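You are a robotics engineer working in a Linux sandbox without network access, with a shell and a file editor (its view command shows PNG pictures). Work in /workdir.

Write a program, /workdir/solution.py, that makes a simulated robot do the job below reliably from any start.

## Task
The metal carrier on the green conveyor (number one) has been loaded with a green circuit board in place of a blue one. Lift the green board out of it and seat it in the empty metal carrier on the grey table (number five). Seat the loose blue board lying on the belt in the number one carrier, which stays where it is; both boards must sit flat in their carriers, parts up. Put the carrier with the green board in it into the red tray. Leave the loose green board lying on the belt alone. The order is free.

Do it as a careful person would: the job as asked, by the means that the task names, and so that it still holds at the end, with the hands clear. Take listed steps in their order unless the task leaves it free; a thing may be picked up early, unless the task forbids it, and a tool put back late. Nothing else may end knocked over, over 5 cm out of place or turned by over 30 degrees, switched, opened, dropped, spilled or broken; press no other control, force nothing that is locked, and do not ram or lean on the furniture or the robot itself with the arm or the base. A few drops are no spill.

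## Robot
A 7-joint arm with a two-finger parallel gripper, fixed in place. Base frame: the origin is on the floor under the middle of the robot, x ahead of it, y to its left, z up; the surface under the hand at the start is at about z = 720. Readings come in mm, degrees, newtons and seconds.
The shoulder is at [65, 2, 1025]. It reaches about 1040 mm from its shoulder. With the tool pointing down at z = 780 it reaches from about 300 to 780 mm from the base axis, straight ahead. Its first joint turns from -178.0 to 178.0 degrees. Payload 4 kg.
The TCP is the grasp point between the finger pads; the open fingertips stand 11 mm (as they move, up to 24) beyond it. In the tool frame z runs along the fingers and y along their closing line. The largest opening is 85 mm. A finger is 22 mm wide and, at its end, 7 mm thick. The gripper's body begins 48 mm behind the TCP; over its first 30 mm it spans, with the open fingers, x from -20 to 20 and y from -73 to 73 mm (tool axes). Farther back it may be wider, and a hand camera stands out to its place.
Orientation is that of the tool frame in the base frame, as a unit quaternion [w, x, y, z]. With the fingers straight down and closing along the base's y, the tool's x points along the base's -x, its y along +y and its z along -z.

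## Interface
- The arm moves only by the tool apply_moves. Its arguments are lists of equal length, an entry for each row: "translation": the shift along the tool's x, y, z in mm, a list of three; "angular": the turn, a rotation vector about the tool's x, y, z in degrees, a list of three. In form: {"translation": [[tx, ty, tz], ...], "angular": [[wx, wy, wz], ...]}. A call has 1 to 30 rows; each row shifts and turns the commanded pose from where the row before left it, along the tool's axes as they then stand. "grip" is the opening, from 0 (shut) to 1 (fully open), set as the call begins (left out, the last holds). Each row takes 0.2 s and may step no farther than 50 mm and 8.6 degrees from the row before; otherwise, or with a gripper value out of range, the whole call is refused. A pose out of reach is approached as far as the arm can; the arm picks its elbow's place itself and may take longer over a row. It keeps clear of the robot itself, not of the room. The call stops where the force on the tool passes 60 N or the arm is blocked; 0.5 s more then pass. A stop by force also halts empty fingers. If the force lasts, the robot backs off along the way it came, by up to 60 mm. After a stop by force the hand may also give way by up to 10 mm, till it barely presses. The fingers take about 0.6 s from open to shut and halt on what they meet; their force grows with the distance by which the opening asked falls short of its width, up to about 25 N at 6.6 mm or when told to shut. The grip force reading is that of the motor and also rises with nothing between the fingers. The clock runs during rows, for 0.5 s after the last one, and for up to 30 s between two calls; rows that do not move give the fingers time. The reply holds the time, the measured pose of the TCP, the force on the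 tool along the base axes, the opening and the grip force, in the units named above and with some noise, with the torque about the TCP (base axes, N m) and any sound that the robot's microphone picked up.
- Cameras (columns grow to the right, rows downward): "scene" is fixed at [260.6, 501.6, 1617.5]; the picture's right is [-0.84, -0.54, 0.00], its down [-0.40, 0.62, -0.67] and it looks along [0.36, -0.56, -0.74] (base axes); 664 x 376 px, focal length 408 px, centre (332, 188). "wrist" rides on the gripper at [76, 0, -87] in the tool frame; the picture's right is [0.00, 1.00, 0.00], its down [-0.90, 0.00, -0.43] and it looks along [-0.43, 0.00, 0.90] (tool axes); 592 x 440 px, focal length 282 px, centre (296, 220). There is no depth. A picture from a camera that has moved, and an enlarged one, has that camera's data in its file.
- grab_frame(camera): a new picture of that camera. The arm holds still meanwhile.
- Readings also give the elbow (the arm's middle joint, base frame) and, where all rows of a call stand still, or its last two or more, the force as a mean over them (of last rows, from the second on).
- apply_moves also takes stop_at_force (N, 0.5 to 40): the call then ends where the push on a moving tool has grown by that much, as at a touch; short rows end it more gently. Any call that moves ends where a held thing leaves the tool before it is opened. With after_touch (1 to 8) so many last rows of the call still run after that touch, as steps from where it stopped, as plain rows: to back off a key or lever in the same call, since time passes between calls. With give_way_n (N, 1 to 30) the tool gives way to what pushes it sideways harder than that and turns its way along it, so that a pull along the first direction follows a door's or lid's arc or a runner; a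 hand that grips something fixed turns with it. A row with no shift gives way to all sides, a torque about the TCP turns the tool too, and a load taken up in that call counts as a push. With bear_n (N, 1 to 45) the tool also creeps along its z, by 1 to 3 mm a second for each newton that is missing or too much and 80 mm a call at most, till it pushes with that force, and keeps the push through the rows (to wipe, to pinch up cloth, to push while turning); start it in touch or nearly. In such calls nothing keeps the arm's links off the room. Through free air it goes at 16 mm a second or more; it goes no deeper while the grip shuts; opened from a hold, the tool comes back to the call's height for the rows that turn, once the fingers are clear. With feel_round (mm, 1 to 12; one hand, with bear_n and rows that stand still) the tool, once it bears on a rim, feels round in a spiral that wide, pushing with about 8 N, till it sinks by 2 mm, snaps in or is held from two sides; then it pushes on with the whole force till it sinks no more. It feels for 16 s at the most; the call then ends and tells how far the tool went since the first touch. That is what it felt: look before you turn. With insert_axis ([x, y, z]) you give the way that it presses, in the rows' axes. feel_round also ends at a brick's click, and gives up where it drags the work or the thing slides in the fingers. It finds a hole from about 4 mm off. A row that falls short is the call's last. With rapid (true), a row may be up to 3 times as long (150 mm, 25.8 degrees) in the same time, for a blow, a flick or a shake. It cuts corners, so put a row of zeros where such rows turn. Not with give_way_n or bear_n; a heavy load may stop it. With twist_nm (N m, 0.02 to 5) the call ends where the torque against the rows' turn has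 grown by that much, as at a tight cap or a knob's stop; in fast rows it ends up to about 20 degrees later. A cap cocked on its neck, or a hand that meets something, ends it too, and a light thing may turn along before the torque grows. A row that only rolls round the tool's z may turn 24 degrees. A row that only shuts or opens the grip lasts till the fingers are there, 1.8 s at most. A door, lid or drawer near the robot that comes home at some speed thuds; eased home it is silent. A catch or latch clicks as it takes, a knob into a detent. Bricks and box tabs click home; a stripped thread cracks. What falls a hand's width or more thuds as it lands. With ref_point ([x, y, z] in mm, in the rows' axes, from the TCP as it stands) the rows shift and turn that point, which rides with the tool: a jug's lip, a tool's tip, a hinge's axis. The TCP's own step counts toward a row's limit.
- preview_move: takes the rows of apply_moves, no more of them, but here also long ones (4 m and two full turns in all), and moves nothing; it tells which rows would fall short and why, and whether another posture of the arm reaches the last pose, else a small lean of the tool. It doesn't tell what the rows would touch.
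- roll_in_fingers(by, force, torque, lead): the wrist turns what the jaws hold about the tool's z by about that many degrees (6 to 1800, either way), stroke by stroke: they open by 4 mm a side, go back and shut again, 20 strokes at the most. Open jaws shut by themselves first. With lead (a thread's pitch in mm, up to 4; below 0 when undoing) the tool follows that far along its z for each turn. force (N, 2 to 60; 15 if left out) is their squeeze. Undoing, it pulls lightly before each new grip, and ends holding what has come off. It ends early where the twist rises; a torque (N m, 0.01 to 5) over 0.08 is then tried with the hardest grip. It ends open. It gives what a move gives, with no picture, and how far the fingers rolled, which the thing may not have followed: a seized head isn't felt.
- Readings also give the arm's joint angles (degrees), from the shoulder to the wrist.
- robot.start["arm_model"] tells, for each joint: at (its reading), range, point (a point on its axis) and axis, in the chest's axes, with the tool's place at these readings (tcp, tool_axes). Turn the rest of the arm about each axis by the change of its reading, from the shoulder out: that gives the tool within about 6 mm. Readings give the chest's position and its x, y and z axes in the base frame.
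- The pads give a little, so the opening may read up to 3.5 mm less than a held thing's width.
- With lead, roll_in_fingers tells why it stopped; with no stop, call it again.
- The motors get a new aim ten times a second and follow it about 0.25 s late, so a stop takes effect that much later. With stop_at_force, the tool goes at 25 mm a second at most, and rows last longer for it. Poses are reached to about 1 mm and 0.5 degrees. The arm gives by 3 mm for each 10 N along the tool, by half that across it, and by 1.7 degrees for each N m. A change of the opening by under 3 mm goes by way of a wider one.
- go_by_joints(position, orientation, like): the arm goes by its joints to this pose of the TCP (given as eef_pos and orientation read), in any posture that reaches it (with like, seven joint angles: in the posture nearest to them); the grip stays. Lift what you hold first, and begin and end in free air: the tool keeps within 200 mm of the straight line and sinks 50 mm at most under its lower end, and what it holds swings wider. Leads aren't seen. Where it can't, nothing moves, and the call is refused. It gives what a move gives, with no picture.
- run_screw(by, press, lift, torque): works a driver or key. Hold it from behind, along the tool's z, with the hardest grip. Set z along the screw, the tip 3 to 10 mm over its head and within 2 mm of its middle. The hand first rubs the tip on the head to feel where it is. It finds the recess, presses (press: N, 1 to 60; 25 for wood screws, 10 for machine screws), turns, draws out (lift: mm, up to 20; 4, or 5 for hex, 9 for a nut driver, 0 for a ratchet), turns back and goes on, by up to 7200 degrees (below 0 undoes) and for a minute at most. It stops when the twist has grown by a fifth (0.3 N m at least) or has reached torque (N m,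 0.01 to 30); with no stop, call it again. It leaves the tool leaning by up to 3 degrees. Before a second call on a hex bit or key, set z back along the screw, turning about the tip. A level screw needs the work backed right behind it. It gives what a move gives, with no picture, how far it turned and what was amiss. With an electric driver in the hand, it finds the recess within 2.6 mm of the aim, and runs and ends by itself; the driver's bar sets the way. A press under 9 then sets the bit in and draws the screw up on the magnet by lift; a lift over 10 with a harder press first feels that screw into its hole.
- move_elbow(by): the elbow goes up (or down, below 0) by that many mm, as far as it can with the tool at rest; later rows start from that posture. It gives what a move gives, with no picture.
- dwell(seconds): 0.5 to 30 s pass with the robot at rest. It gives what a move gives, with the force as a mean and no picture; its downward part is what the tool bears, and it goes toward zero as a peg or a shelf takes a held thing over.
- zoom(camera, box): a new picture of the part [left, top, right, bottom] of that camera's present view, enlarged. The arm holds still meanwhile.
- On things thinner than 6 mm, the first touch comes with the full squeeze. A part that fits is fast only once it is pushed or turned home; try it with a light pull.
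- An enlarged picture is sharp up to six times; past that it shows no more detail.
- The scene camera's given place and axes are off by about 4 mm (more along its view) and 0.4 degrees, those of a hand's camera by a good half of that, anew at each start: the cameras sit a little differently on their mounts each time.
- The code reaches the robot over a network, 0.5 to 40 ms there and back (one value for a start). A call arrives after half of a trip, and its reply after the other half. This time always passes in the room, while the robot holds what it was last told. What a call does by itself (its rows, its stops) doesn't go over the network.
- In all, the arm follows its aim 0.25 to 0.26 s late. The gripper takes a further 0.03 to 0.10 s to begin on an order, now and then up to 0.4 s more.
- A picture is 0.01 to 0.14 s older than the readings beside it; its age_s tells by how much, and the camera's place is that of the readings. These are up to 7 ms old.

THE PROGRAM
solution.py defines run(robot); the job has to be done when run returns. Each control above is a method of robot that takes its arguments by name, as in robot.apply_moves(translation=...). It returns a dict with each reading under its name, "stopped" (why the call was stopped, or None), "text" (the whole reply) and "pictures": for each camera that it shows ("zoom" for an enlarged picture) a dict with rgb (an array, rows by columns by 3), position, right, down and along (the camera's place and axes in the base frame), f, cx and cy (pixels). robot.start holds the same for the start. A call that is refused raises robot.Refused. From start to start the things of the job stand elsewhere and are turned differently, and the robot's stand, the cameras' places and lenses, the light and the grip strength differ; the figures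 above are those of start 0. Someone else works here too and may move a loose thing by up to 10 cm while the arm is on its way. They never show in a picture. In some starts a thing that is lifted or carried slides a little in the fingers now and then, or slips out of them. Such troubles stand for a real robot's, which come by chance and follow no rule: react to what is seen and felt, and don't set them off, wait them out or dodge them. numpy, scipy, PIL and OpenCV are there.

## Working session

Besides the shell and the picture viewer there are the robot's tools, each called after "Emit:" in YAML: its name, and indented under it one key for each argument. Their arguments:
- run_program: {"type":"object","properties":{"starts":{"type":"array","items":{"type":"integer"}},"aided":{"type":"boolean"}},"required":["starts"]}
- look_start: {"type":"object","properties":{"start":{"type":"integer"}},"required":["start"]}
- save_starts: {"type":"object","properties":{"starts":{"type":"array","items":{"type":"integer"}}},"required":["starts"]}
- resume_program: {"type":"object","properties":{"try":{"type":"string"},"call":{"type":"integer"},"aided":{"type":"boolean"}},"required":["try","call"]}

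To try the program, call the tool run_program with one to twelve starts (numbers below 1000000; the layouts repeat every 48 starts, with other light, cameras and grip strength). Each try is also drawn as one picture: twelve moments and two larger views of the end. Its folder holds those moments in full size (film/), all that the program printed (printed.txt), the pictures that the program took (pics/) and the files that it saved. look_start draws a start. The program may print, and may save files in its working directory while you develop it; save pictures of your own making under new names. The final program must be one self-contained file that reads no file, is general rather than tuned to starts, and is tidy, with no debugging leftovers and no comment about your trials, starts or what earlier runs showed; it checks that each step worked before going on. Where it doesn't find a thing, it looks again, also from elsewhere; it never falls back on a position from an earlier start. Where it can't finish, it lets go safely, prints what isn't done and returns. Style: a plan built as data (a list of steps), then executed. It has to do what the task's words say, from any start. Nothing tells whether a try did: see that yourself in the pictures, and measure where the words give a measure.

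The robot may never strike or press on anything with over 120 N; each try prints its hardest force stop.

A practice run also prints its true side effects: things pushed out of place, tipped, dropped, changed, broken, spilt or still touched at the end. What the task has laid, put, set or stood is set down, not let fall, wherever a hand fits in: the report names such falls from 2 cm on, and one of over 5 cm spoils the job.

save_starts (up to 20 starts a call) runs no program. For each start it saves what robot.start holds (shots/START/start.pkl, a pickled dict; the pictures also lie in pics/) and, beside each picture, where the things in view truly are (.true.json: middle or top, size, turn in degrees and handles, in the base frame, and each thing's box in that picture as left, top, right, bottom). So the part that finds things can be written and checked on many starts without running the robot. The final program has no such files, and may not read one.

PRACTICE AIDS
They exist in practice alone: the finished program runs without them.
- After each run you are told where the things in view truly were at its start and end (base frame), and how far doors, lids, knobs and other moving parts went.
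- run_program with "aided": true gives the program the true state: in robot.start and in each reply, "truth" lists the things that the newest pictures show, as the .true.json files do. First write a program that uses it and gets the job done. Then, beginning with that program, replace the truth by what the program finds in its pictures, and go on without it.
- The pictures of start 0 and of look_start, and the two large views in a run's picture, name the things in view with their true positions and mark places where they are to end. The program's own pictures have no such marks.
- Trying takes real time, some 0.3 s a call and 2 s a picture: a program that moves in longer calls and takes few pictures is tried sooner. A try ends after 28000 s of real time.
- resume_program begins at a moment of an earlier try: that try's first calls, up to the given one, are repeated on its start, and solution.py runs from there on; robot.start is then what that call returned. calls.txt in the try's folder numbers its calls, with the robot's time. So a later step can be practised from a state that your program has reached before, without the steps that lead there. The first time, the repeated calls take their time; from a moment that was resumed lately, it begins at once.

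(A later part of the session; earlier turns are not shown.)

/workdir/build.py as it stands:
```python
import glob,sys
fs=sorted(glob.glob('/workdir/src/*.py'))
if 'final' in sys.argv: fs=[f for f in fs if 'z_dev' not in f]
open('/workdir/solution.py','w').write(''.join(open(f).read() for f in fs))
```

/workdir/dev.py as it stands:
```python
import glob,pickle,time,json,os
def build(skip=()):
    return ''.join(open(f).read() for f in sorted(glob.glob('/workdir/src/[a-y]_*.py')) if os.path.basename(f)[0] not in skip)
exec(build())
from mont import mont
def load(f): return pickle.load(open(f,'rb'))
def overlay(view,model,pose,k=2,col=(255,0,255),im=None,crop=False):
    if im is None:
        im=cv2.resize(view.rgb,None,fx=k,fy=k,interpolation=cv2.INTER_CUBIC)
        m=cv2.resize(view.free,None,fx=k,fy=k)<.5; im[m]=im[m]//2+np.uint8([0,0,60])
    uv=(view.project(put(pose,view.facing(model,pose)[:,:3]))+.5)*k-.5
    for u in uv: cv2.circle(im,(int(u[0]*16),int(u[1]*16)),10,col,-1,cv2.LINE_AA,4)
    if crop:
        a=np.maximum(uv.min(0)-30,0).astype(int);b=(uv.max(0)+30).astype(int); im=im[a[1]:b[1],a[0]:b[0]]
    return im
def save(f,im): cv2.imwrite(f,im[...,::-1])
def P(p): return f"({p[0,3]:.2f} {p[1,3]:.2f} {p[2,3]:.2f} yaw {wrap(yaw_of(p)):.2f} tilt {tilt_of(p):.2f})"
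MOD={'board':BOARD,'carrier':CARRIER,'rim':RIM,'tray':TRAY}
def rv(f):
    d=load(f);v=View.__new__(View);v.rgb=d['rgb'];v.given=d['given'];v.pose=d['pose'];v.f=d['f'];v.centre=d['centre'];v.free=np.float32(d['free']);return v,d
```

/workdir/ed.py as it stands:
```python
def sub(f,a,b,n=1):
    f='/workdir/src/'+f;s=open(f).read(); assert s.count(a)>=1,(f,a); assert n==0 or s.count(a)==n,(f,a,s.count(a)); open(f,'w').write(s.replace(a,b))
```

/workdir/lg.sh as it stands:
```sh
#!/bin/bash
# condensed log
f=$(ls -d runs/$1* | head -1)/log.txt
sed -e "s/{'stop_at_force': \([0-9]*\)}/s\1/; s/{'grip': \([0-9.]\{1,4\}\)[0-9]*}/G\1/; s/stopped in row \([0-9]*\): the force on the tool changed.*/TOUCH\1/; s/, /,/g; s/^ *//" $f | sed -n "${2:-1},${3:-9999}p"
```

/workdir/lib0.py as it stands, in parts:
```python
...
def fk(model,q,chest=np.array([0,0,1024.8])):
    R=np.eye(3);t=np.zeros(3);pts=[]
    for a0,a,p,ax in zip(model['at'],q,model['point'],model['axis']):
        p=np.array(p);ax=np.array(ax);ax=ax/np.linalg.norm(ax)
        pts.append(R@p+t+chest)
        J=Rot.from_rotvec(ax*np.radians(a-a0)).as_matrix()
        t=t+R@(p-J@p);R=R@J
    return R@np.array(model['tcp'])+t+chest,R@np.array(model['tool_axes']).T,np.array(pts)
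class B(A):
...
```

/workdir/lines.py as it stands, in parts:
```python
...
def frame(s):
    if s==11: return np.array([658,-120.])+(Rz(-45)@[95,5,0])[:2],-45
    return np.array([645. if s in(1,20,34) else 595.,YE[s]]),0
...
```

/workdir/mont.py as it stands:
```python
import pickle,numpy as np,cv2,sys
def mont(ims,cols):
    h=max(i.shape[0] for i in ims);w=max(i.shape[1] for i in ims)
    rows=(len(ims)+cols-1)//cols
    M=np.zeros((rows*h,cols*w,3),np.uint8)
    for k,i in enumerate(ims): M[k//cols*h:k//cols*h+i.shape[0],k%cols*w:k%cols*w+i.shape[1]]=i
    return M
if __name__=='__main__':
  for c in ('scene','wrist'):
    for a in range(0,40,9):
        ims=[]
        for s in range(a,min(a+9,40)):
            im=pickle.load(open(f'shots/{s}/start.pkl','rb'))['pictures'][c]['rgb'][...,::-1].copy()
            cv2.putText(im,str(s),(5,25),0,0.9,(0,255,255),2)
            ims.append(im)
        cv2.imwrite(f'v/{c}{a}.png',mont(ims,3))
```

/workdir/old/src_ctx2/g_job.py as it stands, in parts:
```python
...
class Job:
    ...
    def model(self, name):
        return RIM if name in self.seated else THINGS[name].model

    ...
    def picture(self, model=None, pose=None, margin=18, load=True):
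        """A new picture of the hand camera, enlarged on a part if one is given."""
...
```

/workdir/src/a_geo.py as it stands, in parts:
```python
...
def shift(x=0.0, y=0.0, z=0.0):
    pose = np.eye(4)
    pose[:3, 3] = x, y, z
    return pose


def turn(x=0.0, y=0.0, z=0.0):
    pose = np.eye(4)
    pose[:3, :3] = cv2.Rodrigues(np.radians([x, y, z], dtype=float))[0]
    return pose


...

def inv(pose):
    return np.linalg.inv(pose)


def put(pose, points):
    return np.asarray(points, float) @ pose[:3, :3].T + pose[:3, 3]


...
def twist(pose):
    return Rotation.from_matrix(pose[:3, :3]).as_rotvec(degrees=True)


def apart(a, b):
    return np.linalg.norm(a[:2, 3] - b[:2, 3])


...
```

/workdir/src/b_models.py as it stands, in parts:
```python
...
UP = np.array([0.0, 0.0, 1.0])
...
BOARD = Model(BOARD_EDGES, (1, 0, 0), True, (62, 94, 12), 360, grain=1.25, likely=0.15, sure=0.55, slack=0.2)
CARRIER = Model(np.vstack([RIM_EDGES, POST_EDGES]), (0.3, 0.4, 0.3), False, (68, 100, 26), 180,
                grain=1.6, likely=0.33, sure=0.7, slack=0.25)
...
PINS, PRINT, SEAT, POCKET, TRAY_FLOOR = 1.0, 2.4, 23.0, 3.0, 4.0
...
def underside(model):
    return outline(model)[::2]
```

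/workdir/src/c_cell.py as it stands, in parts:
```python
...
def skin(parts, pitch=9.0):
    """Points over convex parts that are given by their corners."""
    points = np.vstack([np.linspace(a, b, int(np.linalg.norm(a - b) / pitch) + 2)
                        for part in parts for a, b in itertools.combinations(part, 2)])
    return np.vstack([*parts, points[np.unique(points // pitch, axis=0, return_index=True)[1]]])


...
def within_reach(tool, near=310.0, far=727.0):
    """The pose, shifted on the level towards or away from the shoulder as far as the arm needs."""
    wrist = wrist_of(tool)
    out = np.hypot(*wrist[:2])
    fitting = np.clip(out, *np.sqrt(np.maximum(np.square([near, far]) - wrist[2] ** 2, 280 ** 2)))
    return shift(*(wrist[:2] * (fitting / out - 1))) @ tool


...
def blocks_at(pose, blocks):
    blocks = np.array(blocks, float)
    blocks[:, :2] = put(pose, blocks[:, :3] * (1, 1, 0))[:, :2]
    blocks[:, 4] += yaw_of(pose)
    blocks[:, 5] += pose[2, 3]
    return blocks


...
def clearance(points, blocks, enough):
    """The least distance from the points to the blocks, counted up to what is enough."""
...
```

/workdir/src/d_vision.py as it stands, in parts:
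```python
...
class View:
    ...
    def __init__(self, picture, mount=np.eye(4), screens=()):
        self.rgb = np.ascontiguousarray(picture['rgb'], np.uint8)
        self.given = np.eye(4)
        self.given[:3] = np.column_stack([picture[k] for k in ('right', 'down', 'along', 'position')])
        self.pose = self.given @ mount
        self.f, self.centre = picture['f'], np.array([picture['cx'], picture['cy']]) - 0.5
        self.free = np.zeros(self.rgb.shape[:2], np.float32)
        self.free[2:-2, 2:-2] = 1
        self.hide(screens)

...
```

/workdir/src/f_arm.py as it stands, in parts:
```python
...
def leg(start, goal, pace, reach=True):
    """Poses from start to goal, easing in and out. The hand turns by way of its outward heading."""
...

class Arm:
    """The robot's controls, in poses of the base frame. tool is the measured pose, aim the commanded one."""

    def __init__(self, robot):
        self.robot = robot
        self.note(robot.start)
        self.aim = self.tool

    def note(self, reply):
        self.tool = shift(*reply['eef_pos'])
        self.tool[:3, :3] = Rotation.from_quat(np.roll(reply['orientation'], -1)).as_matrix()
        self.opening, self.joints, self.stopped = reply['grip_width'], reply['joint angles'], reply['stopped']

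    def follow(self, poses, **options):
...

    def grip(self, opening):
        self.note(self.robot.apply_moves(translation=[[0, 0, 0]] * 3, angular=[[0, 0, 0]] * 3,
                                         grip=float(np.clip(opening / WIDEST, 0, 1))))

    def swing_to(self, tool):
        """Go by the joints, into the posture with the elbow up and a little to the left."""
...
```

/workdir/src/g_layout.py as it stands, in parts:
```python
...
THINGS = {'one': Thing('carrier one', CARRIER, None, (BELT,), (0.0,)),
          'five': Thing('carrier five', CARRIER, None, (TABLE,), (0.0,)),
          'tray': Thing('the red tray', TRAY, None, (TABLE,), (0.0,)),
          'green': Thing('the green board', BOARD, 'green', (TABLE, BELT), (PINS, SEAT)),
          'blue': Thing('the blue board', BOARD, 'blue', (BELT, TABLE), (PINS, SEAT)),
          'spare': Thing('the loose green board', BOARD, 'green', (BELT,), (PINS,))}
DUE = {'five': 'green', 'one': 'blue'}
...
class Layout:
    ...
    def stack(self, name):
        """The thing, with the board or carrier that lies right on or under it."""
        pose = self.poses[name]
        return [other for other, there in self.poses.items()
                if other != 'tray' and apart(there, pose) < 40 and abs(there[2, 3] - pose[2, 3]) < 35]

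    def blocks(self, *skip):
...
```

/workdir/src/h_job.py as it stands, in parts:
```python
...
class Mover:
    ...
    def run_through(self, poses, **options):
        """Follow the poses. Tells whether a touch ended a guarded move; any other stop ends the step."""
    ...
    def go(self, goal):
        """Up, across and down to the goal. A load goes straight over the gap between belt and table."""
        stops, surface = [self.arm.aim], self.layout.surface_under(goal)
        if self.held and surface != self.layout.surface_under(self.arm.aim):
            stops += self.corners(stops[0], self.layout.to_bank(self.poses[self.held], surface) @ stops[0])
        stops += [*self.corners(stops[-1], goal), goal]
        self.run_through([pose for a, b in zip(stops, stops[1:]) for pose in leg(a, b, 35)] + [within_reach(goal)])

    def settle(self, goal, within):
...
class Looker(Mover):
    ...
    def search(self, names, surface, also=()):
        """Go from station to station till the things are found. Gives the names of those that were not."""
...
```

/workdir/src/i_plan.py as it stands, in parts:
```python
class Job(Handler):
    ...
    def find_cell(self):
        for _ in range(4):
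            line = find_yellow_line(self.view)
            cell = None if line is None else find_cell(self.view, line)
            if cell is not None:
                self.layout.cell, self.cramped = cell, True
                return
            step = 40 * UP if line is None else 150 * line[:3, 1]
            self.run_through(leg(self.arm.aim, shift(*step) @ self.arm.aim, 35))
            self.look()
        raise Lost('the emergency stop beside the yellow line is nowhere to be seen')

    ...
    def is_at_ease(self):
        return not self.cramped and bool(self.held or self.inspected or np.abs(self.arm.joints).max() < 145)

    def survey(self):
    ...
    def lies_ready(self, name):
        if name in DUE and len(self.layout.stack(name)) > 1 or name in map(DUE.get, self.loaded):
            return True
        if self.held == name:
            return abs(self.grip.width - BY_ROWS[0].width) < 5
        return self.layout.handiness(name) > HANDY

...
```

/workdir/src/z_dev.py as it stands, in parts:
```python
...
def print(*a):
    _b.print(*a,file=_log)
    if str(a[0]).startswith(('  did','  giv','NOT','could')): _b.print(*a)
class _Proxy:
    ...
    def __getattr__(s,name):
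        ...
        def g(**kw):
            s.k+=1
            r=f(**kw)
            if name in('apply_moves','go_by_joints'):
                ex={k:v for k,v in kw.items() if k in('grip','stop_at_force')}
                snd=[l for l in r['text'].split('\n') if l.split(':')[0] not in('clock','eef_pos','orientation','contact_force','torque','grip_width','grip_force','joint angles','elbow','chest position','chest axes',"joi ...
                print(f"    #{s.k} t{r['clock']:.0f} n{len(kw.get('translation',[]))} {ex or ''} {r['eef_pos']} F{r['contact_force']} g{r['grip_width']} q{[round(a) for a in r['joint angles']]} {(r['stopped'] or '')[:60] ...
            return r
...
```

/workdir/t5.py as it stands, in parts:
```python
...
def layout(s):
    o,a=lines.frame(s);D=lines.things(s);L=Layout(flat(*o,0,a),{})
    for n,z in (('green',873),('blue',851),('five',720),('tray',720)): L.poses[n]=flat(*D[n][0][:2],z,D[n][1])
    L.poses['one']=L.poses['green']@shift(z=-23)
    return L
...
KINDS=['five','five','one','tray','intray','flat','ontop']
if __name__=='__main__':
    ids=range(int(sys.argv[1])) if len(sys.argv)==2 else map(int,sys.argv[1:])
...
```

```bash
cd /workdir && ./lg.sh 017_start21 | grep -v '^sweep' | sed 's/ q\[.*\] / /' | cut -c1-130 | grep -B3 -A12 -m1 'slipped out'; ./lg.sh 017_start21 | grep -c '^L'
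```

```text
#30 t84 n30  [433.1,-39.1,828.8] F[-0.2,0.3,0.3] g0.0 stopped in row 30: the held thing left the tool; the command heard: thud
#31 t86 n8  [432.7,-40.0,858.1] F[0.2,0.3,-0.4] g0.0  
#32 t88 n3 G1.0 [432.7,-40.1,858.4] F[-0.6,0.3,-0.4] g85.3  
did not work: the green board slipped out of the fingers
find what has slipped
#33 t89 n6  [440.7,-7.3,806.2] F[0.1,-0.7,-0.2] g85.3  
L10 board q0.08 (444.6 -48.0 718.6 y-143.3 t3.9) from (434.9 -40.3 721.0 y-151.9 t0.0) s3.2
PRINT q0.76 (483.2 -44.5 746.5 y-119.9 t1.1)
make room round carrier five
PICK five w68 m0.70 at (482.9 -93.7 720.0 y7.3 t0.0) tips 6.0 tool (484.8 -108.6 743.1 y97.3 t0.0)
#35 t99 n3 G1.0 [440.7,-7.4,806.3] F[-0.6,0.8,-0.5] g85.3  
#36 t102 n10  [483.6,-99.9,827.7] F[0.6,0.2,-0.3] g85.3  
L11 carrier q0.69 (483.1 -93.0 719.9 y7.3 t0.2) from (482.9 -93.7 720.0 y7.3 t0.0) s3.0
#38 t104 n7  [482.6,-99.2,908.4] F[0.8,-0.8,-0.7] g85.3  
L12 carrier q0.67 (483.0 -93.3 719.8 y7.4 t0.6) from (486.4 -100.7 720.0 y6.9 t0.0) s3.0
#41 t107 n7  [483.7,-99.7,826.9] F[0.4,-0.6,-0.4] g85.3  
87
```

```bash
cd /workdir && cat > kin.py <<'E'
from dev import *
import re
S0=pickle.load(open('shots/28/start.pkl','rb'));M=S0['arm_model'];CH=np.array([0,0,1025.])
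def fk(q):
    T=np.eye(4);pts=[]
    for a,a0,p,ax in zip(q,M['at'],M['point'],M['axis']):
        pts.append(put(T,p)+CH);ax=np.array(ax)/np.linalg.norm(ax);T=T@shift(*p)@turn(*(ax*(a-a0)))@shift(*-np.array(p))
    t=shift(*M['tcp']);t[:3,:3]=np.array(M['tool_axes']).T
    return shift(*CH)@T@t,pts
def psi(q):
    t,p=fk(q);S,E,W=p[1],p[3],p[5];u=(W-S)/np.linalg.norm(W-S);left=np.cross(UP,u);left/=np.linalg.norm(left);up=np.cross(u,left)
    return np.degrees(np.arctan2((E-S)@left,(E-S)@up))
def calls(run):
    out=[]
    for l in open(f'runs/{run}/log.txt'):
        m=re.search(r'#(\d+) t\d+ n(\d+) (.*?)\[.* q\[(.*?)\]',l)
        if m: out.append((int(m[1]),int(m[2]),m[3],[int(x) for x in m[4].split(',')]))
    return out
if __name__=='__main__':
    for run in sorted(os.listdir('runs')):
        if run[:3] in ('015','016','017'):
            C=[c for c in calls(run) if (c[1]>8 or c[1]==0) and 'stop' not in c[2]]
            print(run[4:],' '.join(f"{psi(c[3]):.0f}"+('*' if c[3][5]<10 else '') for c in C)[:130])
E
python3 kin.py
```

```text
start12 16 32 23 35 57 38 8 3 6 23 21 20 0 16 5 5 40 24 23 23 7 25 26
start13 26 40 27 38 60 42 12 12 11 57 58 49 68 67 24 46 41 42 15 40 40
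start15 17 32 21 33 58 36 5 0 4 -1 1 16 26 25 14 32 29 10 33 35
start3 15 28 19 34 35 24 36 60 32 37 37 48 34 58 43 44 40 19 12 48 52 53 68 67 6 1 1 4 14 15
start4 17 32 45 21 33 56 39 2 -3 -3 29 26 13 40 33 32 14 35 36
start5 14 22 33 38 23 35 59 38 16 10 10 22 23 10 17 18 3 12 14 -2 8 23 23 0 4 1 44 18 14 16 5* 20 20
start6 16 26 34 34 26 37 59 21 12 11 0 24 4 -1 -1 8 36 34 16 16 27 29 17 37 37
start7 14 20 30 37 20 32 55 32 4 9 7 2 3 22 21 35 41 45 46 9 24 23 23 9 29 30
start8 16 27 34 35 26 38 60 32 37 24* 28* 54 54 59 65 29 40 42 37 49 50
start9 18 35 21 33 58 37 17* 9* 13* 9 7 16 8 7 46 26 23 23 8 23 23
start16 18 33 21 33 58 20 17 2 33 3 -3 3 54* 10* 13* 27 22 27 26 40 53 52 50 65 64 61 59 37 59 59
start17 15 28 34 35 26 38 60 34 38 49 28 57 53 54 43 52 51 64 43 29 27 55 38 39 38 19 44 45
start18 13 22 33 38 24 36 58 36 15 11 10 19 31 23 32 30 19 37 32 32 32 15 36 37
start19 14 27 35 36 25 38 59 37 5 0 2 21 20 25 8 10 46 22 19 19 13 27 27
start21 14 23 34 37 24 35 58 37 18 11 13* 14* 13* -91* -102* -102* 14 49 52 52 15 30 27 27 25
start22 15 27 34 35 26 37 61 33 61 59 60 50 67 66 66 79 41 26 32 36 32 47 47
start23 13 31 41 21 33 56 34 35 59 49 50 40 15 14 7 27 16 15 49 30 29 7 32 33
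start24 14 28 34 35 27 40 59 21 14 14 2 23 3 -1 -0 14 35 35 9* 29 27 29 27 12 36 36
start25 17 33 22 33 58 37 10 4 5 24 29 29 29 11 29 53 55 20 34 32 32 8 32 33
start6 16 28 34 35 25 36 59 22 12 11 0 25 3 -2 -0 9 36 34 15 13 27 25 27 16 35 36
start21 15 23 34 37 23 34 58 38 46 45 44 43 52 27 27 24 36 3 29 40 45 54 37 40 20 30 26 26 32 31 30 38 4 31 41 47 55 39 42 41
start26 14 23 32 37 24 36 58 44 39 57 32 48 55 54 44 50 51 66 38 22 22 52 29 27 27 7 29 29
start27 16 27 35 35 26 40 60 17 15 14 -0 21 -1 -5 16 17 16 8 61 12 16 8 32 32
start28 
start29 17 33 21 33 57 38 -20* -20* -118* -118* -115* -63* -62* -68* -68* -93* -99* -100* -101* -101* -100* -100* -100* -100* -99*
start30 16 33 22 34 59 37 56 65 64 13 11 34 34 33 48 42 41 15 42 42
start31 16 28 33 35 26 37 60 37 12 8 8 25 54 53 56 59 47 47 48 36 52 52
```

```bash
cd /workdir && cat > k2.py <<'E'
from kin import *
AX=[np.array(a)/np.linalg.norm(a) for a in M['axis']]
def fkj(q):
    T=np.eye(4);ps=[];zs=[]
    for a,a0,p,ax in zip(q,M['at'],M['point'],AX):
        ps.append(put(T,p));zs.append(T[:3,:3]@ax);T=T@shift(*p)@turn(*(ax*(a-a0)))@shift(*-np.array(p))
    t=shift(*M['tcp']);t[:3,:3]=np.array(M['tool_axes']).T;t=T@t
    zs=np.array(zs);J=np.vstack([np.cross(zs,t[:3,3]-np.array(ps)).T/1000,zs.T])
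    return shift(*CH)@t,J
def sim(q,poses,w=np.ones(7)):
    q=np.array(q,float)
    for p in poses:
        for _ in range(2):
            t,J=fkj(q);e=np.r_[(p-t)[:3,3]/1000,np.radians(twist(p@inv(t)))]
            q=q+np.degrees(w*(J.T@np.linalg.solve((J*w)@J.T+1e-5*np.eye(6),e)))
    return q
if __name__=='__main__':
    E=[]
    for run in sorted(os.listdir('runs')):
        if run[:3] in ('015','016'):
            C=calls(run)
            for a,b in zip(C,C[1:]):
                if b[1]>8 and not b[2] and b[1]<30 and a[1]<30 and min(a[3][5],b[3][5])>8:
                    A,B=fk(a[3])[0],fk(b[3])[0];q=sim(a[3],leg(A,B,35))
                    E.append((psi(b[3])-psi(a[3]),psi(q)-psi(a[3]),psi(a[3]),b[1]))
    E=np.array(E);big=np.abs(E[:,:2]).max(1)>10
    print(len(E),big.sum(),'true rms',E[big,0].std().round(1),'err mean/std',(E[big,0]-E[big,1]).mean().round(1),(E[big,0]-E[big,1]).std().round(1))
    print(E[big][::8].round().astype(int).tolist())
E
OMP_NUM_THREADS=1 timeout 500 python3 k2.py
```

```text
Traceback (most recent call last):
  File "/workdir/k2.py", line 26, in <module>
    E=np.array(E);big=np.abs(E[:,:2]).max(1)>10
                             ~^^^^^^
IndexError: too many indices for array: array is 1-dimensional, but 2 were indexed
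```

```bash
cd /workdir && sed -i 's/and not b\[2\] and/and not b[2].strip() and/' k2.py && OMP_NUM_THREADS=1 timeout 500 python3 k2.py
```

```text
407 214 true rms 20.0 err mean/std -0.2 1.6
[[13, 14, 19, 16], [36, 36, 4, 22], [-18, -19, 60, 12], [-12, -12, 32, 12], [15, 15, 19, 20], [15, 15, 53, 9], [21, 21, 8, 27], [-22, -22, 59, 13], [43, 43, 1, 22], [23, 27, 1, 25], [12, 12, 20, 12], [12, 12, 16, 13], [-14, -13, 35, 12], [-15, -15, 23, 20], [13, 13, 40, 29], [11, 11, 38, 9], [-19, -19, 57, 10], [13, 14, 17, 19], [21, 23, 38, 12], [11, 11, 23, 16], [12, 13, 15, 13], [11, 12, 36, 28], [19, 22, 7, 23], [-39, -39, 59, 26], [12, 11, 22, 12], [14, 13, 20, 13], [25, 27, 0, 25]]
```

```bash
cd /workdir && python3 - <<'E'
from ed import sub
sub('f_arm.py','''class Arm:
    """The robot's controls, in poses of the base frame. tool is the measured pose, aim the commanded one."""

    def __init__(self, robot):
        self.robot = robot
''','''Stance = namedtuple('Stance', 'joints tool jacobian elbow')


class Chain:
    """Foresees how the joints follow the hand: they turn as little as they can at each step."""

    def __init__(self, start):
        self.model = start['arm_model']
        self.chest = framed(start['chest position'], start['chest axes'])

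    def stance(self, joints):
        link, points, axes = self.chest, [], []
        for angle, point, axis in zip(np.subtract(joints, self.model['at']), self.model['point'], self.model['axis']):
            points.append(put(link, point))
            axes.append(link[:3, :3] @ axis)
            link = link @ shift(*point) @ turn(*np.multiply(axis, angle)) @ shift(*np.negative(point))
        tool = link @ framed(self.model['tcp'], self.model['tool_axes'])
        jacobian = np.hstack([np.cross(axes, tool[:3, 3] - points) / 1000, axes]).T
        return Stance(np.array(joints), tool, jacobian, points[3][2])

    def step(self, stance, tool):
        error = np.r_[np.degrees((tool - stance.tool)[:3, 3] / 1000), twist(tool @ inv(stance.tool))]
        damped = stance.jacobian @ stance.jacobian.T + 1e-5 * np.eye(6)
        return self.stance(stance.joints + stance.jacobian.T @ np.linalg.solve(damped, error))

    def comfort(self, stance, poses=()):
        """1 or more if the joints keep off their ends, the wrist stays bent and the elbow high along the poses."""
        stances = list(itertools.accumulate(poses, self.step, initial=stance))
        joints = np.array([each.joints for each in stances])
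        room = np.array(self.model['range'])[:, 1] - np.abs(joints)
        return min(1.25, np.delete(room, 3, axis=1).min() / 15, joints[:, 5].min() / 22,
                   (min(each.elbow for each in stances) - 1000) / 50)

    def swivels(self, stance, sense):
        """Stances with the hand at rest and the elbow ever higher (sense 1) or lower (sense -1)."""
        rest = stance.tool
        for _ in range(14):
            free = 10 * np.linalg.svd(stance.jacobian)[2][-1]
            stance = max((self.step(self.stance(stance.joints + way), rest) for way in (free, -free)),
                         key=lambda each: sense * each.elbow)
            yield stance


class Arm:
    """The robot's controls, in poses of the base frame. tool is the measured pose, aim the commanded one."""

    def __init__(self, robot):
        self.robot, self.chain = robot, Chain(robot.start)
''')
sub('f_arm.py','''    def grip(self, opening):''','''    def set_elbow(self, poses):
        """Raise or lower the elbow where that lets the arm follow the poses in more comfort."""
        for _ in range(2):
            now = self.chain.stance(self.joints)
            comfort = self.chain.comfort(now, poses)
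            if comfort >= 1:
                return
            merit, rise = max((self.chain.comfort(other, poses) - abs(other.elbow - now.elbow) / 2000,
                               other.elbow - now.elbow)
                              for sense in (1, -1) for other in self.chain.swivels(now, sense))
            if merit < comfort + 0.15:
                return
            self.note(self.robot.move_elbow(by=float(rise)))

    def grip(self, opening):''')
sub('a_geo.py','''def inv(pose):''','''def framed(origin, axes):
    pose = shift(*origin)
    pose[:3, :3] = np.transpose(axes)
    return pose


def inv(pose):''')
sub('d_vision.py','''        self.given = np.eye(4)
        self.given[:3] = np.column_stack([picture[k] for k in ('right', 'down', 'along', 'position')])
''','''        self.given = framed(picture['position'], [picture[axis] for axis in ('right', 'down', 'along')])
''')
sub('h_job.py','''        self.run_through([pose for a, b in zip(stops, stops[1:]) for pose in leg(a, b, 35)] + [within_reach(goal)])
''','''        poses = [pose for a, b in zip(stops, stops[1:]) for pose in leg(a, b, 35)] + [within_reach(goal)]
        self.arm.set_elbow(poses)
        self.run_through(poses)
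''')
sub('i_plan.py','''            self.run_through(leg(self.arm.aim, shift(*step) @ self.arm.aim, 35))
''','''            self.arm.swing_to(shift(*step) @ self.arm.aim)
''')
sub('i_plan.py','''        return not self.cramped and bool(self.held or self.inspected or np.abs(self.arm.joints).max() < 145)
''','''        return not self.cramped and (self.inspected or self.arm.chain.comfort(self.arm.chain.stance(self.arm.joints)) > 0)
''')
sub('g_layout.py','''        pose = self.poses[name]
        return [other for other, there in self.poses.items()
                if other != 'tray' and apart(there, pose) < 40 and abs(there[2, 3] - pose[2, 3]) < 35]
''','''        def bears(carrier, board):
            place = (inv(self.poses[carrier]) @ self.poses[board])[:3, 3]
            return carrier in DUE and THINGS[board].colour and (np.abs(place - SEAT * UP) < (42, 58, 17)).all()

        return [other for other in self.poses if other == name or bears(name, other) or bears(other, name)]

    def is_burdened(self, carrier):
        """Whether a board lies or leans on the carrier."""
        block = blocks_at(self.poses[carrier], [(0, 0, *CARRIER.size[:2], 0, 60)])
        return any(clearance(put(pose, skin([underside(BOARD)])), block, 1) < 1
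                   for name, pose in self.poses.items() if THINGS[name].colour)
''')
sub('i_plan.py','''        if name in DUE and len(self.layout.stack(name)) > 1 or name in map(DUE.get, self.loaded):''','''        if name in DUE and self.layout.is_burdened(name) or name in map(DUE.get, self.loaded):''')
sub('z_dev.py',"if name in('apply_moves','go_by_joints'):","if name in('apply_moves','go_by_joints','move_elbow'):")
sub('z_dev.py',"if k in('grip','stop_at_force')}","if k in('grip','stop_at_force','by')}")
E
python3 - <<'E'
exec(open('/workdir/kin.py').read().split("if __name__")[0])
for s in range(40):
    q=pickle.load(open(f'shots/{s}/start.pkl','rb'))['joint angles'];print([round(a) for a in q],end=' ')
print()
C=Chain(S0);print(P(C.stance(S0['joint angles']).tool),S0['eef_pos'],C.stance(S0['joint angles']).elbow,S0['elbow'])
c=calls('017_start29')
i=[k for k,x in enumerate(c) if x[3][5]<10][0];print(c[i-1],c[i])
A,B=C.stance(c[i-1][3]),C.stance(c[i][3]);poses=leg(A.tool,B.tool,35);t=time.time()
print('now',C.comfort(A,poses))
print([(round(psi(o.joints)),round(o.elbow-A.elbow),round(C.comfort(o,poses),2)) for sense in(1,-1) for o in C.swivels(A,sense)],time.time()-t)
E
```

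```text
[109, -34, 66, 90, 32, 104, 141] [44, 32, 93, 84, -32, 96, -134] [1, 10, 32, 81, -5, 90, -150] [-42, 36, -84, 80, 36, 95, 143] [0, 1, 22, 79, 0, 100, -158] [-4, 13, 29, 76, -6, 92, -148] [133, -28, 84, 80, 29, 101, 137] [-19, 12, -42, 89, 8, 82, 156] [-26, 2, 19, 79, -1, 99, -135] [-7, 30, -46, 66, 21, 92, 146] [18, 21, -21, 79, 8, 82, 141] [-1, 13, 30, 78, -6, 91, -150] [-32, 15, 15, 68, -4, 97, -134] [24, 2, -9, 89, 0, 89, 147] [116, -33, 65, 80, 32, 112, 138] [47, 20, 1, 68, 0, 92, 134] [43, 12, 0, 73, 0, 95, 137] [-34, 30, -71, 77, 28, 92, 146] [-28, 14, 24, 80, -6, 87, -128] [-33, 14, 12, 69, -3, 97, -136] [50, 3, 1, 78, 0, 99, 130] [107, -27, 69, 83, 27, 106, 148] [-34, 22, -64, 81, 20, 89, 151] [4, 2, -16, 81, 0, 97, 160] [33, 26, -8, 66, 3, 88, 140] [-28, 12, 16, 74, -3, 94, -137] [43, 19, 1, 71, 0, 90, 137] [116, -26, 71, 86, 25, 102, 138] [-8, 0, 7, 88, 0, 92, -165] [114, -26, 71, 89, 25, 99, 140] [116, -21, 75, 88, 20, 97, 140] [114, -28, 70, 90, 26, 99, 138] [0, 16, -35, 67, 9, 100, 147] [-26, 21, -61, 79, 18, 90, 147] [25, 2, -10, 82, 0, 96, 146] [-2, 13, 30, 79, -6, 90, -149] [-12, 13, 26, 75, -6, 93, -143] [-58, 4, 0, 84, 0, 92, -121] [-2, 17, -42, 81, 11, 86, 141] [32, 2, -1, 78, 0, 100, 148] 
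(367.65 -79.82 1145.38 yaw -0.02 tilt 0.03) [368.0, -79.8, 1145.4] 1445.6005242326894 [64.1, -6.0, 1444.6]
(26, 7, ' ', [14, 60, 44, 46, -45, 60, 19]) (27, 30, ' ', [-22, 38, -31, 126, -66, -7, 97])
now 0.24607205023793666
[(31, 8, np.float64(-0.25)), (25, 14, np.float64(-0.17)), (20, 19, np.float64(-0.14)), (14, 23, np.float64(-0.13)), (8, 25, np.float64(-0.12)), (3, 26, np.float64(-0.12)), (-3, 26, np.float64(-0.12)), (3, 26, np.float64(-0.12)), (-3, 26, np.float64(-0.12)), (3, 26, np.float64(-0.12)), (-3, 26, np.float64(-0.12)), (3, 26, np.float64(-0.12)), (-3, 26, np.float64(-0.12)), (3, 26, np.float64(-0.12)), (44, -9, np.float64(0.94)), (50, -20, 1.25), (57, -33, 1.25), (63, -46, 1.25), (70, -61, 1.25), (77, -77, 1.25), (85, -94, 1.25), (92, -111, 1.25), (99, -128, np.float64(0.8)), (106, -144, np.float64(-0.31)), (114, -160, np.float64(-1.45)), (121, -175, np.float64(-2.44)), (128, -189, np.float64(-3.19)), (135, -201, np.float64(-3.69))] 0.4319188594818115
```

```bash
cd /workdir && python3 build.py && python3 -c "import solution"
```

```text
(no output)
```

Emit:
run_program:
  starts: [21,28,29,32,33]

```text
start 21: the program ran to its end; ended at 405 s after 209 calls; force stops 0; side effects: none; picture: runs/018_start21/film.png
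truly, at the start (base frame, mm): circuit board middle [853.0, -57.0, 878.0], turned -90.0 degrees; seat of the number five carrier top [483.0, -93.0, 743.0], turned 7.0 degrees; circuit board middle [869.0, 237.0, 857.0], turned 156.0 degrees; seat of the number one carrier top [853.0, -57.0, 873.0], turned -90.0 degrees; number five board carrier middle [483.0, -93.0, 733.0], turned 7.0 degrees; reject tray top [452.0, -325.0, 723.0], turned 123.0 degrees
truly, at the end (base frame, mm): circuit board middle [452.0, -325.0, 752.0], turned 23.0 degrees; seat of the number five carrier top [452.0, -324.0, 747.0], turned 23.0 degrees; circuit board middle [853.0, -56.0, 878.0], turned 90.0 degrees; seat of the number one carrier top [853.0, -57.0, 873.0], turned -90.0 degrees; number five board carrier middle [452.0, -324.0, 737.0], turned 23.0 degrees; reject tray top [452.0, -325.0, 723.0], turned 123.0 degrees; number one board carrier middle [853.0, -57.0, 863.0], turned -90.0 degrees; left far clamp jaw middle [938.0, 28.0, 870.0], slid to 0.0 (shut 0.0, open 55.0); left second amplifier lead middle [691.0, 33.0, 846.0]; right amplifier lead middle [686.0, -157.0, 814.0]; left near clamp jaw middle [739.0, 185.0, 870.0], slid to 0.3 (shut 0.0, open 60.0); right near clamp jaw middle [739.0, -315.0, 870.0], slid to 0.3 (shut 0.0, open 60.0); left switch lead middle [674.0, 167.0, 853.0]; right cylinder cable middle [682.0, -291.0, 851.0]; right switch lead middle [674.0, -333.0, 853.0]; circuit board middle [832.0, -384.0, 857.0], turned -82.0 degrees
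truly, parts that move: black stop button slides from 0 (shut) to 5 (open) mm: -0 at the start, -0 to -0 on the way, -0 at the end; green start button slides from 0 (shut) to 5 (open) mm: -0 at the start, -0 to -0 on the way, -0 at the end; red emergency stop slides from 0 (shut) to 8 (open) mm: 0 at the start, 0 to 0 on the way, 0 at the end; left near clamp jaw slides from 0 (shut) to 60 (open) mm: 0.3 at the start, 0.3 to 0.3 on the way, 0.3 at the end; right near clamp jaw slides from 0 (shut) to 60 (open) mm: 0.3 at the start, 0.3 to 0.3 on the way, 0.3 at the end; left far clamp jaw slides from 0 (shut) to 55 (open) mm: 0 at the start, 0 to 0 on the way, 0 at the end; right far clamp jaw slides from 0 (shut) to 55 (open) mm: 0 at the start, 0 to 0 on the way, 0 at the end; station selector turns from 0 (shut) to 120 (open) degrees: 60 at the start, 60 to 60 on the way, 60 at the end
  did not work: the green board slipped out of the fingers
  did not work: the green board slipped out of the fingers
  did not work: the blue board slipped out of the fingers

start 28: the program ran to its end; ended at 310 s after 169 calls; force stops 0; side effects: none; picture: runs/018_start28/film.png
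truly, at the start (base frame, mm): circuit board middle [853.0, -65.0, 878.0], turned -90.0 degrees; seat of the number five carrier top [485.0, 318.0, 743.0], turned 120.0 degrees; circuit board middle [849.0, 74.0, 857.0], turned 12.0 degrees; seat of the number one carrier top [853.0, -65.0, 873.0], turned -90.0 degrees; number five board carrier middle [485.0, 318.0, 733.0], turned 120.0 degrees; reject tray top [472.0, -219.0, 723.0], turned 176.0 degrees; right switch lead middle [674.0, -133.0, 853.0]; right cylinder cable middle [682.0, -91.0, 851.0]
truly, at the end (base frame, mm): circuit board middle [473.0, -221.0, 752.0], turned -104.0 degrees; seat of the number five carrier top [473.0, -221.0, 747.0], turned 76.0 degrees; circuit board middle [853.0, -67.0, 878.0], turned 90.0 degrees; seat of the number one carrier top [853.0, -68.0, 873.0], turned -90.0 degrees; number five board carrier middle [473.0, -221.0, 737.0], turned 76.0 degrees; reject tray top [472.0, -219.0, 723.0], turned 176.0 degrees; number one board carrier middle [853.0, -68.0, 863.0], turned -90.0 degrees; right near clamp jaw middle [739.0, -115.0, 870.0], slid to 0.3 (shut 0.0, open 60.0); right cylinder cable middle [682.0, -91.0, 851.0]; right switch lead middle [674.0, -133.0, 853.0]; right amplifier lead middle [686.0, 43.0, 814.0]; right far clamp jaw middle [938.0, -272.0, 870.0], slid to 0.0 (shut 0.0, open 55.0); left far clamp jaw middle [939.0, 228.0, 870.0], slid to 0.0 (shut 0.0, open 55.0); circuit board middle [832.0, -392.0, 857.0], turned -82.0 degrees
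truly, parts that move: left far clamp jaw slides from 0 (shut) to 55 (open) mm: 0 at the start, 0 to 0 on the way, 0 at the end; right far clamp jaw slides from 0 (shut) to 55 (open) mm: 0 at the start, 0 to 0 on the way, 0 at the end; right near clamp jaw slides from 0 (shut) to 60 (open) mm: 0.3 at the start, 0.3 to 0.3 on the way, 0.3 at the end; black stop button slides from 0 (shut) to 5 (open) mm: -0 at the start, -0 to -0 on the way, -0 at the end; red emergency stop slides from 0 (shut) to 8 (open) mm: 0 at the start, 0 to 0 on the way, 0 at the end; green start button slides from 0 (shut) to 5 (open) mm: -0 at the start, -0 to -0 on the way, -0 at the end
  did not work: carrier five has moved

start 29: the program ran to its end; ended at 219 s after 120 calls; force stops 0; side effects: none; picture: runs/018_start29/film.png
truly, at the start (base frame, mm): circuit board middle [853.0, -3.0, 878.0], turned -90.0 degrees; seat of the number five carrier top [505.0, 174.0, 743.0], turned -60.0 degrees; circuit board middle [800.0, 276.0, 857.0], turned 155.0 degrees; seat of the number one carrier top [853.0, -3.0, 873.0], turned -90.0 degrees; number five board carrier middle [505.0, 174.0, 733.0], turned -60.0 degrees; reject tray top [517.0, -16.0, 723.0], turned 78.0 degrees; reject tray middle [517.0, -16.0, 737.0], turned 78.0 degrees
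truly, at the end (base frame, mm): circuit board middle [517.0, -16.0, 752.0], turned -2.0 degrees; seat of the number five carrier top [517.0, -15.0, 747.0], turned -2.0 degrees; circuit board middle [853.0, -2.0, 878.0], turned 89.0 degrees; seat of the number one carrier top [852.0, -1.0, 873.0], turned -91.0 degrees; number five board carrier middle [517.0, -15.0, 737.0], turned -2.0 degrees; reject tray top [517.0, -16.0, 723.0], turned 78.0 degrees; number one board carrier middle [852.0, -1.0, 863.0], turned -91.0 degrees; right near clamp jaw middle [739.0, -115.0, 870.0], slid to 0.3 (shut 0.0, open 60.0); right cylinder cable middle [682.0, -91.0, 851.0]; right amplifier lead middle [686.0, 43.0, 814.0]; right switch lead middle [674.0, -133.0, 853.0]; left far clamp jaw middle [939.0, 228.0, 870.0], slid to 0.0 (shut 0.0, open 55.0); right far clamp jaw middle [938.0, -272.0, 870.0], slid to 0.0 (shut 0.0, open 55.0); circuit board middle [832.0, -330.0, 857.0], turned -82.0 degrees; left near clamp jaw middle [739.0, 385.0, 870.0], slid to 0.3 (shut 0.0, open 60.0); reject tray middle [517.0, -16.0, 737.0], turned 78.0 degrees
truly, parts that move: right near clamp jaw slides from 0 (shut) to 60 (open) mm: 0.3 at the start, 0.3 to 0.3 on the way, 0.3 at the end; left far clamp jaw slides from 0 (shut) to 55 (open) mm: 0 at the start, 0 to 0 on the way, 0 at the end; right far clamp jaw slides from 0 (shut) to 55 (open) mm: 0 at the start, 0 to 0 on the way, 0 at the end; left near clamp jaw slides from 0 (shut) to 60 (open) mm: 0.3 at the start, 0.3 to 0.3 on the way, 0.3 at the end

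start 32: the program ran to its end; ended at 200 s after 96 calls; force stops 0; side effects: none; picture: runs/018_start32/film.png
truly, at the start (base frame, mm): circuit board middle [853.0, -207.0, 878.0], turned -90.0 degrees; seat of the number five carrier top [473.0, -3.0, 743.0], turned -22.0 degrees; circuit board middle [879.0, 107.0, 857.0], turned -127.0 degrees; seat of the number one carrier top [853.0, -207.0, 873.0], turned -90.0 degrees; number five board carrier middle [473.0, -3.0, 733.0], turned -22.0 degrees; reject tray top [453.0, -467.0, 723.0], turned -179.0 degrees; green start button middle [500.0, 190.0, 779.0], slid to -0.0 (shut 0.0, open 5.0); black stop button middle [500.0, 130.0, 779.0], slid to -0.0 (shut 0.0, open 5.0); station selector middle [500.0, 255.0, 784.0], turned to 60.0 degrees (shut 0.0, open 120.0); red emergency stop middle [595.0, 135.0, 799.0], slid to 0.0 (shut 0.0, open 8.0); left cylinder cable middle [682.0, 109.0, 851.0]; left switch lead middle [674.0, 67.0, 853.0]; speed dial middle [500.0, 325.0, 784.0], turned to 60.0 degrees (shut 0.0, open 120.0); left near clamp jaw middle [739.0, 85.0, 870.0], slid to 0.3 (shut 0.0, open 60.0)
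truly, at the end (base frame, mm): circuit board middle [453.0, -467.0, 752.0], turned -99.0 degrees; seat of the number five carrier top [453.0, -467.0, 747.0], turned -99.0 degrees; circuit board middle [852.0, -207.0, 878.0], turned -90.0 degrees; seat of the number one carrier top [852.0, -206.0, 873.0], turned -90.0 degrees; number five board carrier middle [453.0, -467.0, 737.0], turned -99.0 degrees; reject tray top [453.0, -467.0, 723.0], turned -179.0 degrees; number one board carrier middle [852.0, -206.0, 863.0], turned -90.0 degrees; left far clamp jaw middle [938.0, -72.0, 870.0], slid to 0.0 (shut 0.0, open 55.0); right amplifier lead middle [686.0, -257.0, 814.0]; left second amplifier lead middle [691.0, -67.0, 846.0]; right near clamp jaw middle [739.0, -415.0, 870.0], slid to 0.3 (shut 0.0, open 60.0); right switch lead middle [674.0, -433.0, 853.0]; left near clamp jaw middle [739.0, 85.0, 870.0], slid to 0.3 (shut 0.0, open 60.0); left switch lead middle [674.0, 67.0, 853.0]; circuit board middle [832.0, -534.0, 857.0], turned -82.0 degrees; left cylinder cable middle [682.0, 109.0, 851.0]
truly, parts that move: green start button slides from 0 (shut) to 5 (open) mm: -0 at the start, -0 to -0 on the way, -0 at the end; black stop button slides from 0 (shut) to 5 (open) mm: -0 at the start, -0 to -0 on the way, -0 at the end; station selector turns from 0 (shut) to 120 (open) degrees: 60 at the start, 60 to 60 on the way, 60 at the end; red emergency stop slides from 0 (shut) to 8 (open) mm: 0 at the start, 0 to 0 on the way, 0 at the end; speed dial turns from 0 (shut) to 120 (open) degrees: 60 at the start, 60 to 60 on the way, 60 at the end; left near clamp jaw slides from 0 (shut) to 60 (open) mm: 0.3 at the start, 0.3 to 0.3 on the way, 0.3 at the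 end; right near clamp jaw slides from 0 (shut) to 60 (open) mm: 0.3 at the start, 0.3 to 0.3 on the way, 0.3 at the end; left far clamp jaw slides from 0 (shut) to 55 (open) mm: 0 at the start, 0 to 0 on the way, 0 at the end

start 33: the program ran to its end; ended at 284 s after 130 calls; force stops 0; side effects: none; picture: runs/018_start33/film.png
truly, at the start (base frame, mm): circuit board middle [853.0, -265.0, 878.0], turned -90.0 degrees; seat of the number five carrier top [467.0, 115.0, 743.0], turned -86.0 degrees; circuit board middle [884.0, 119.0, 857.0], turned 90.0 degrees; seat of the number one carrier top [853.0, -265.0, 873.0], turned -90.0 degrees; number five board carrier middle [467.0, 115.0, 733.0], turned -86.0 degrees; reject tray top [504.0, -167.0, 723.0], turned -76.0 degrees; left switch lead middle [674.0, 167.0, 853.0]; black stop button middle [500.0, 230.0, 779.0], slid to -0.0 (shut 0.0, open 5.0); left cylinder cable middle [682.0, 209.0, 851.0]; left second amplifier lead middle [691.0, 33.0, 846.0]; red emergency stop middle [595.0, 235.0, 799.0], slid to 0.0 (shut 0.0, open 8.0); left fibre loop middle [689.0, 111.0, 830.0]; green start button middle [500.0, 290.0, 779.0], slid to -0.0 (shut 0.0, open 5.0); left near clamp jaw middle [739.0, 185.0, 870.0], slid to 0.3 (shut 0.0, open 60.0); station selector middle [500.0, 355.0, 784.0], turned to 60.0 degrees (shut 0.0, open 120.0)
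truly, at the end (base frame, mm): circuit board middle [504.0, -168.0, 752.0], turned -176.0 degrees; seat of the number five carrier top [504.0, -169.0, 747.0], turned -176.0 degrees; circuit board middle [853.0, -265.0, 878.0], turned 90.0 degrees; seat of the number one carrier top [852.0, -264.0, 873.0], turned -90.0 degrees; number five board carrier middle [504.0, -169.0, 737.0], turned -176.0 degrees; reject tray top [504.0, -167.0, 723.0], turned -76.0 degrees; number one board carrier middle [852.0, -264.0, 863.0], turned -90.0 degrees; right near clamp jaw middle [739.0, -315.0, 870.0], slid to 0.3 (shut 0.0, open 60.0); right cylinder cable middle [682.0, -291.0, 851.0]; right switch lead middle [674.0, -333.0, 853.0]; right amplifier lead middle [686.0, -157.0, 814.0]; right far clamp jaw middle [938.0, -472.0, 870.0], slid to 0.0 (shut 0.0, open 55.0); right second amplifier lead middle [692.0, -484.0, 822.0]; left far clamp jaw middle [938.0, 28.0, 870.0], slid to 0.0 (shut 0.0, open 55.0); left second amplifier lead middle [691.0, 33.0, 846.0]; circuit board middle [832.0, -592.0, 857.0], turned -82.0 degrees
truly, parts that move: black stop button slides from 0 (shut) to 5 (open) mm: -0 at the start, -0 to -0 on the way, -0 at the end; red emergency stop slides from 0 (shut) to 8 (open) mm: 0 at the start, 0 to 0 on the way, 0 at the end; green start button slides from 0 (shut) to 5 (open) mm: -0 at the start, -0 to -0 on the way, -0 at the end; left near clamp jaw slides from 0 (shut) to 60 (open) mm: 0.3 at the start, 0.3 to 0.3 on the way, 0.3 at the end; station selector turns from 0 (shut) to 120 (open) degrees: 60 at the start, 60 to 60 on the way, 60 at the end; right near clamp jaw slides from 0 (shut) to 60 (open) mm: 0.3 at the start, 0.3 to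 0.3 on the way, 0.3 at the end; left far clamp jaw slides from 0 (shut) to 55 (open) mm: 0 at the start, 0 to 0 on the way, 0 at the end; right far clamp jaw slides from 0 (shut) to 55 (open) mm: 0 at the start, 0 to 0 on the way, 0 at the end
```

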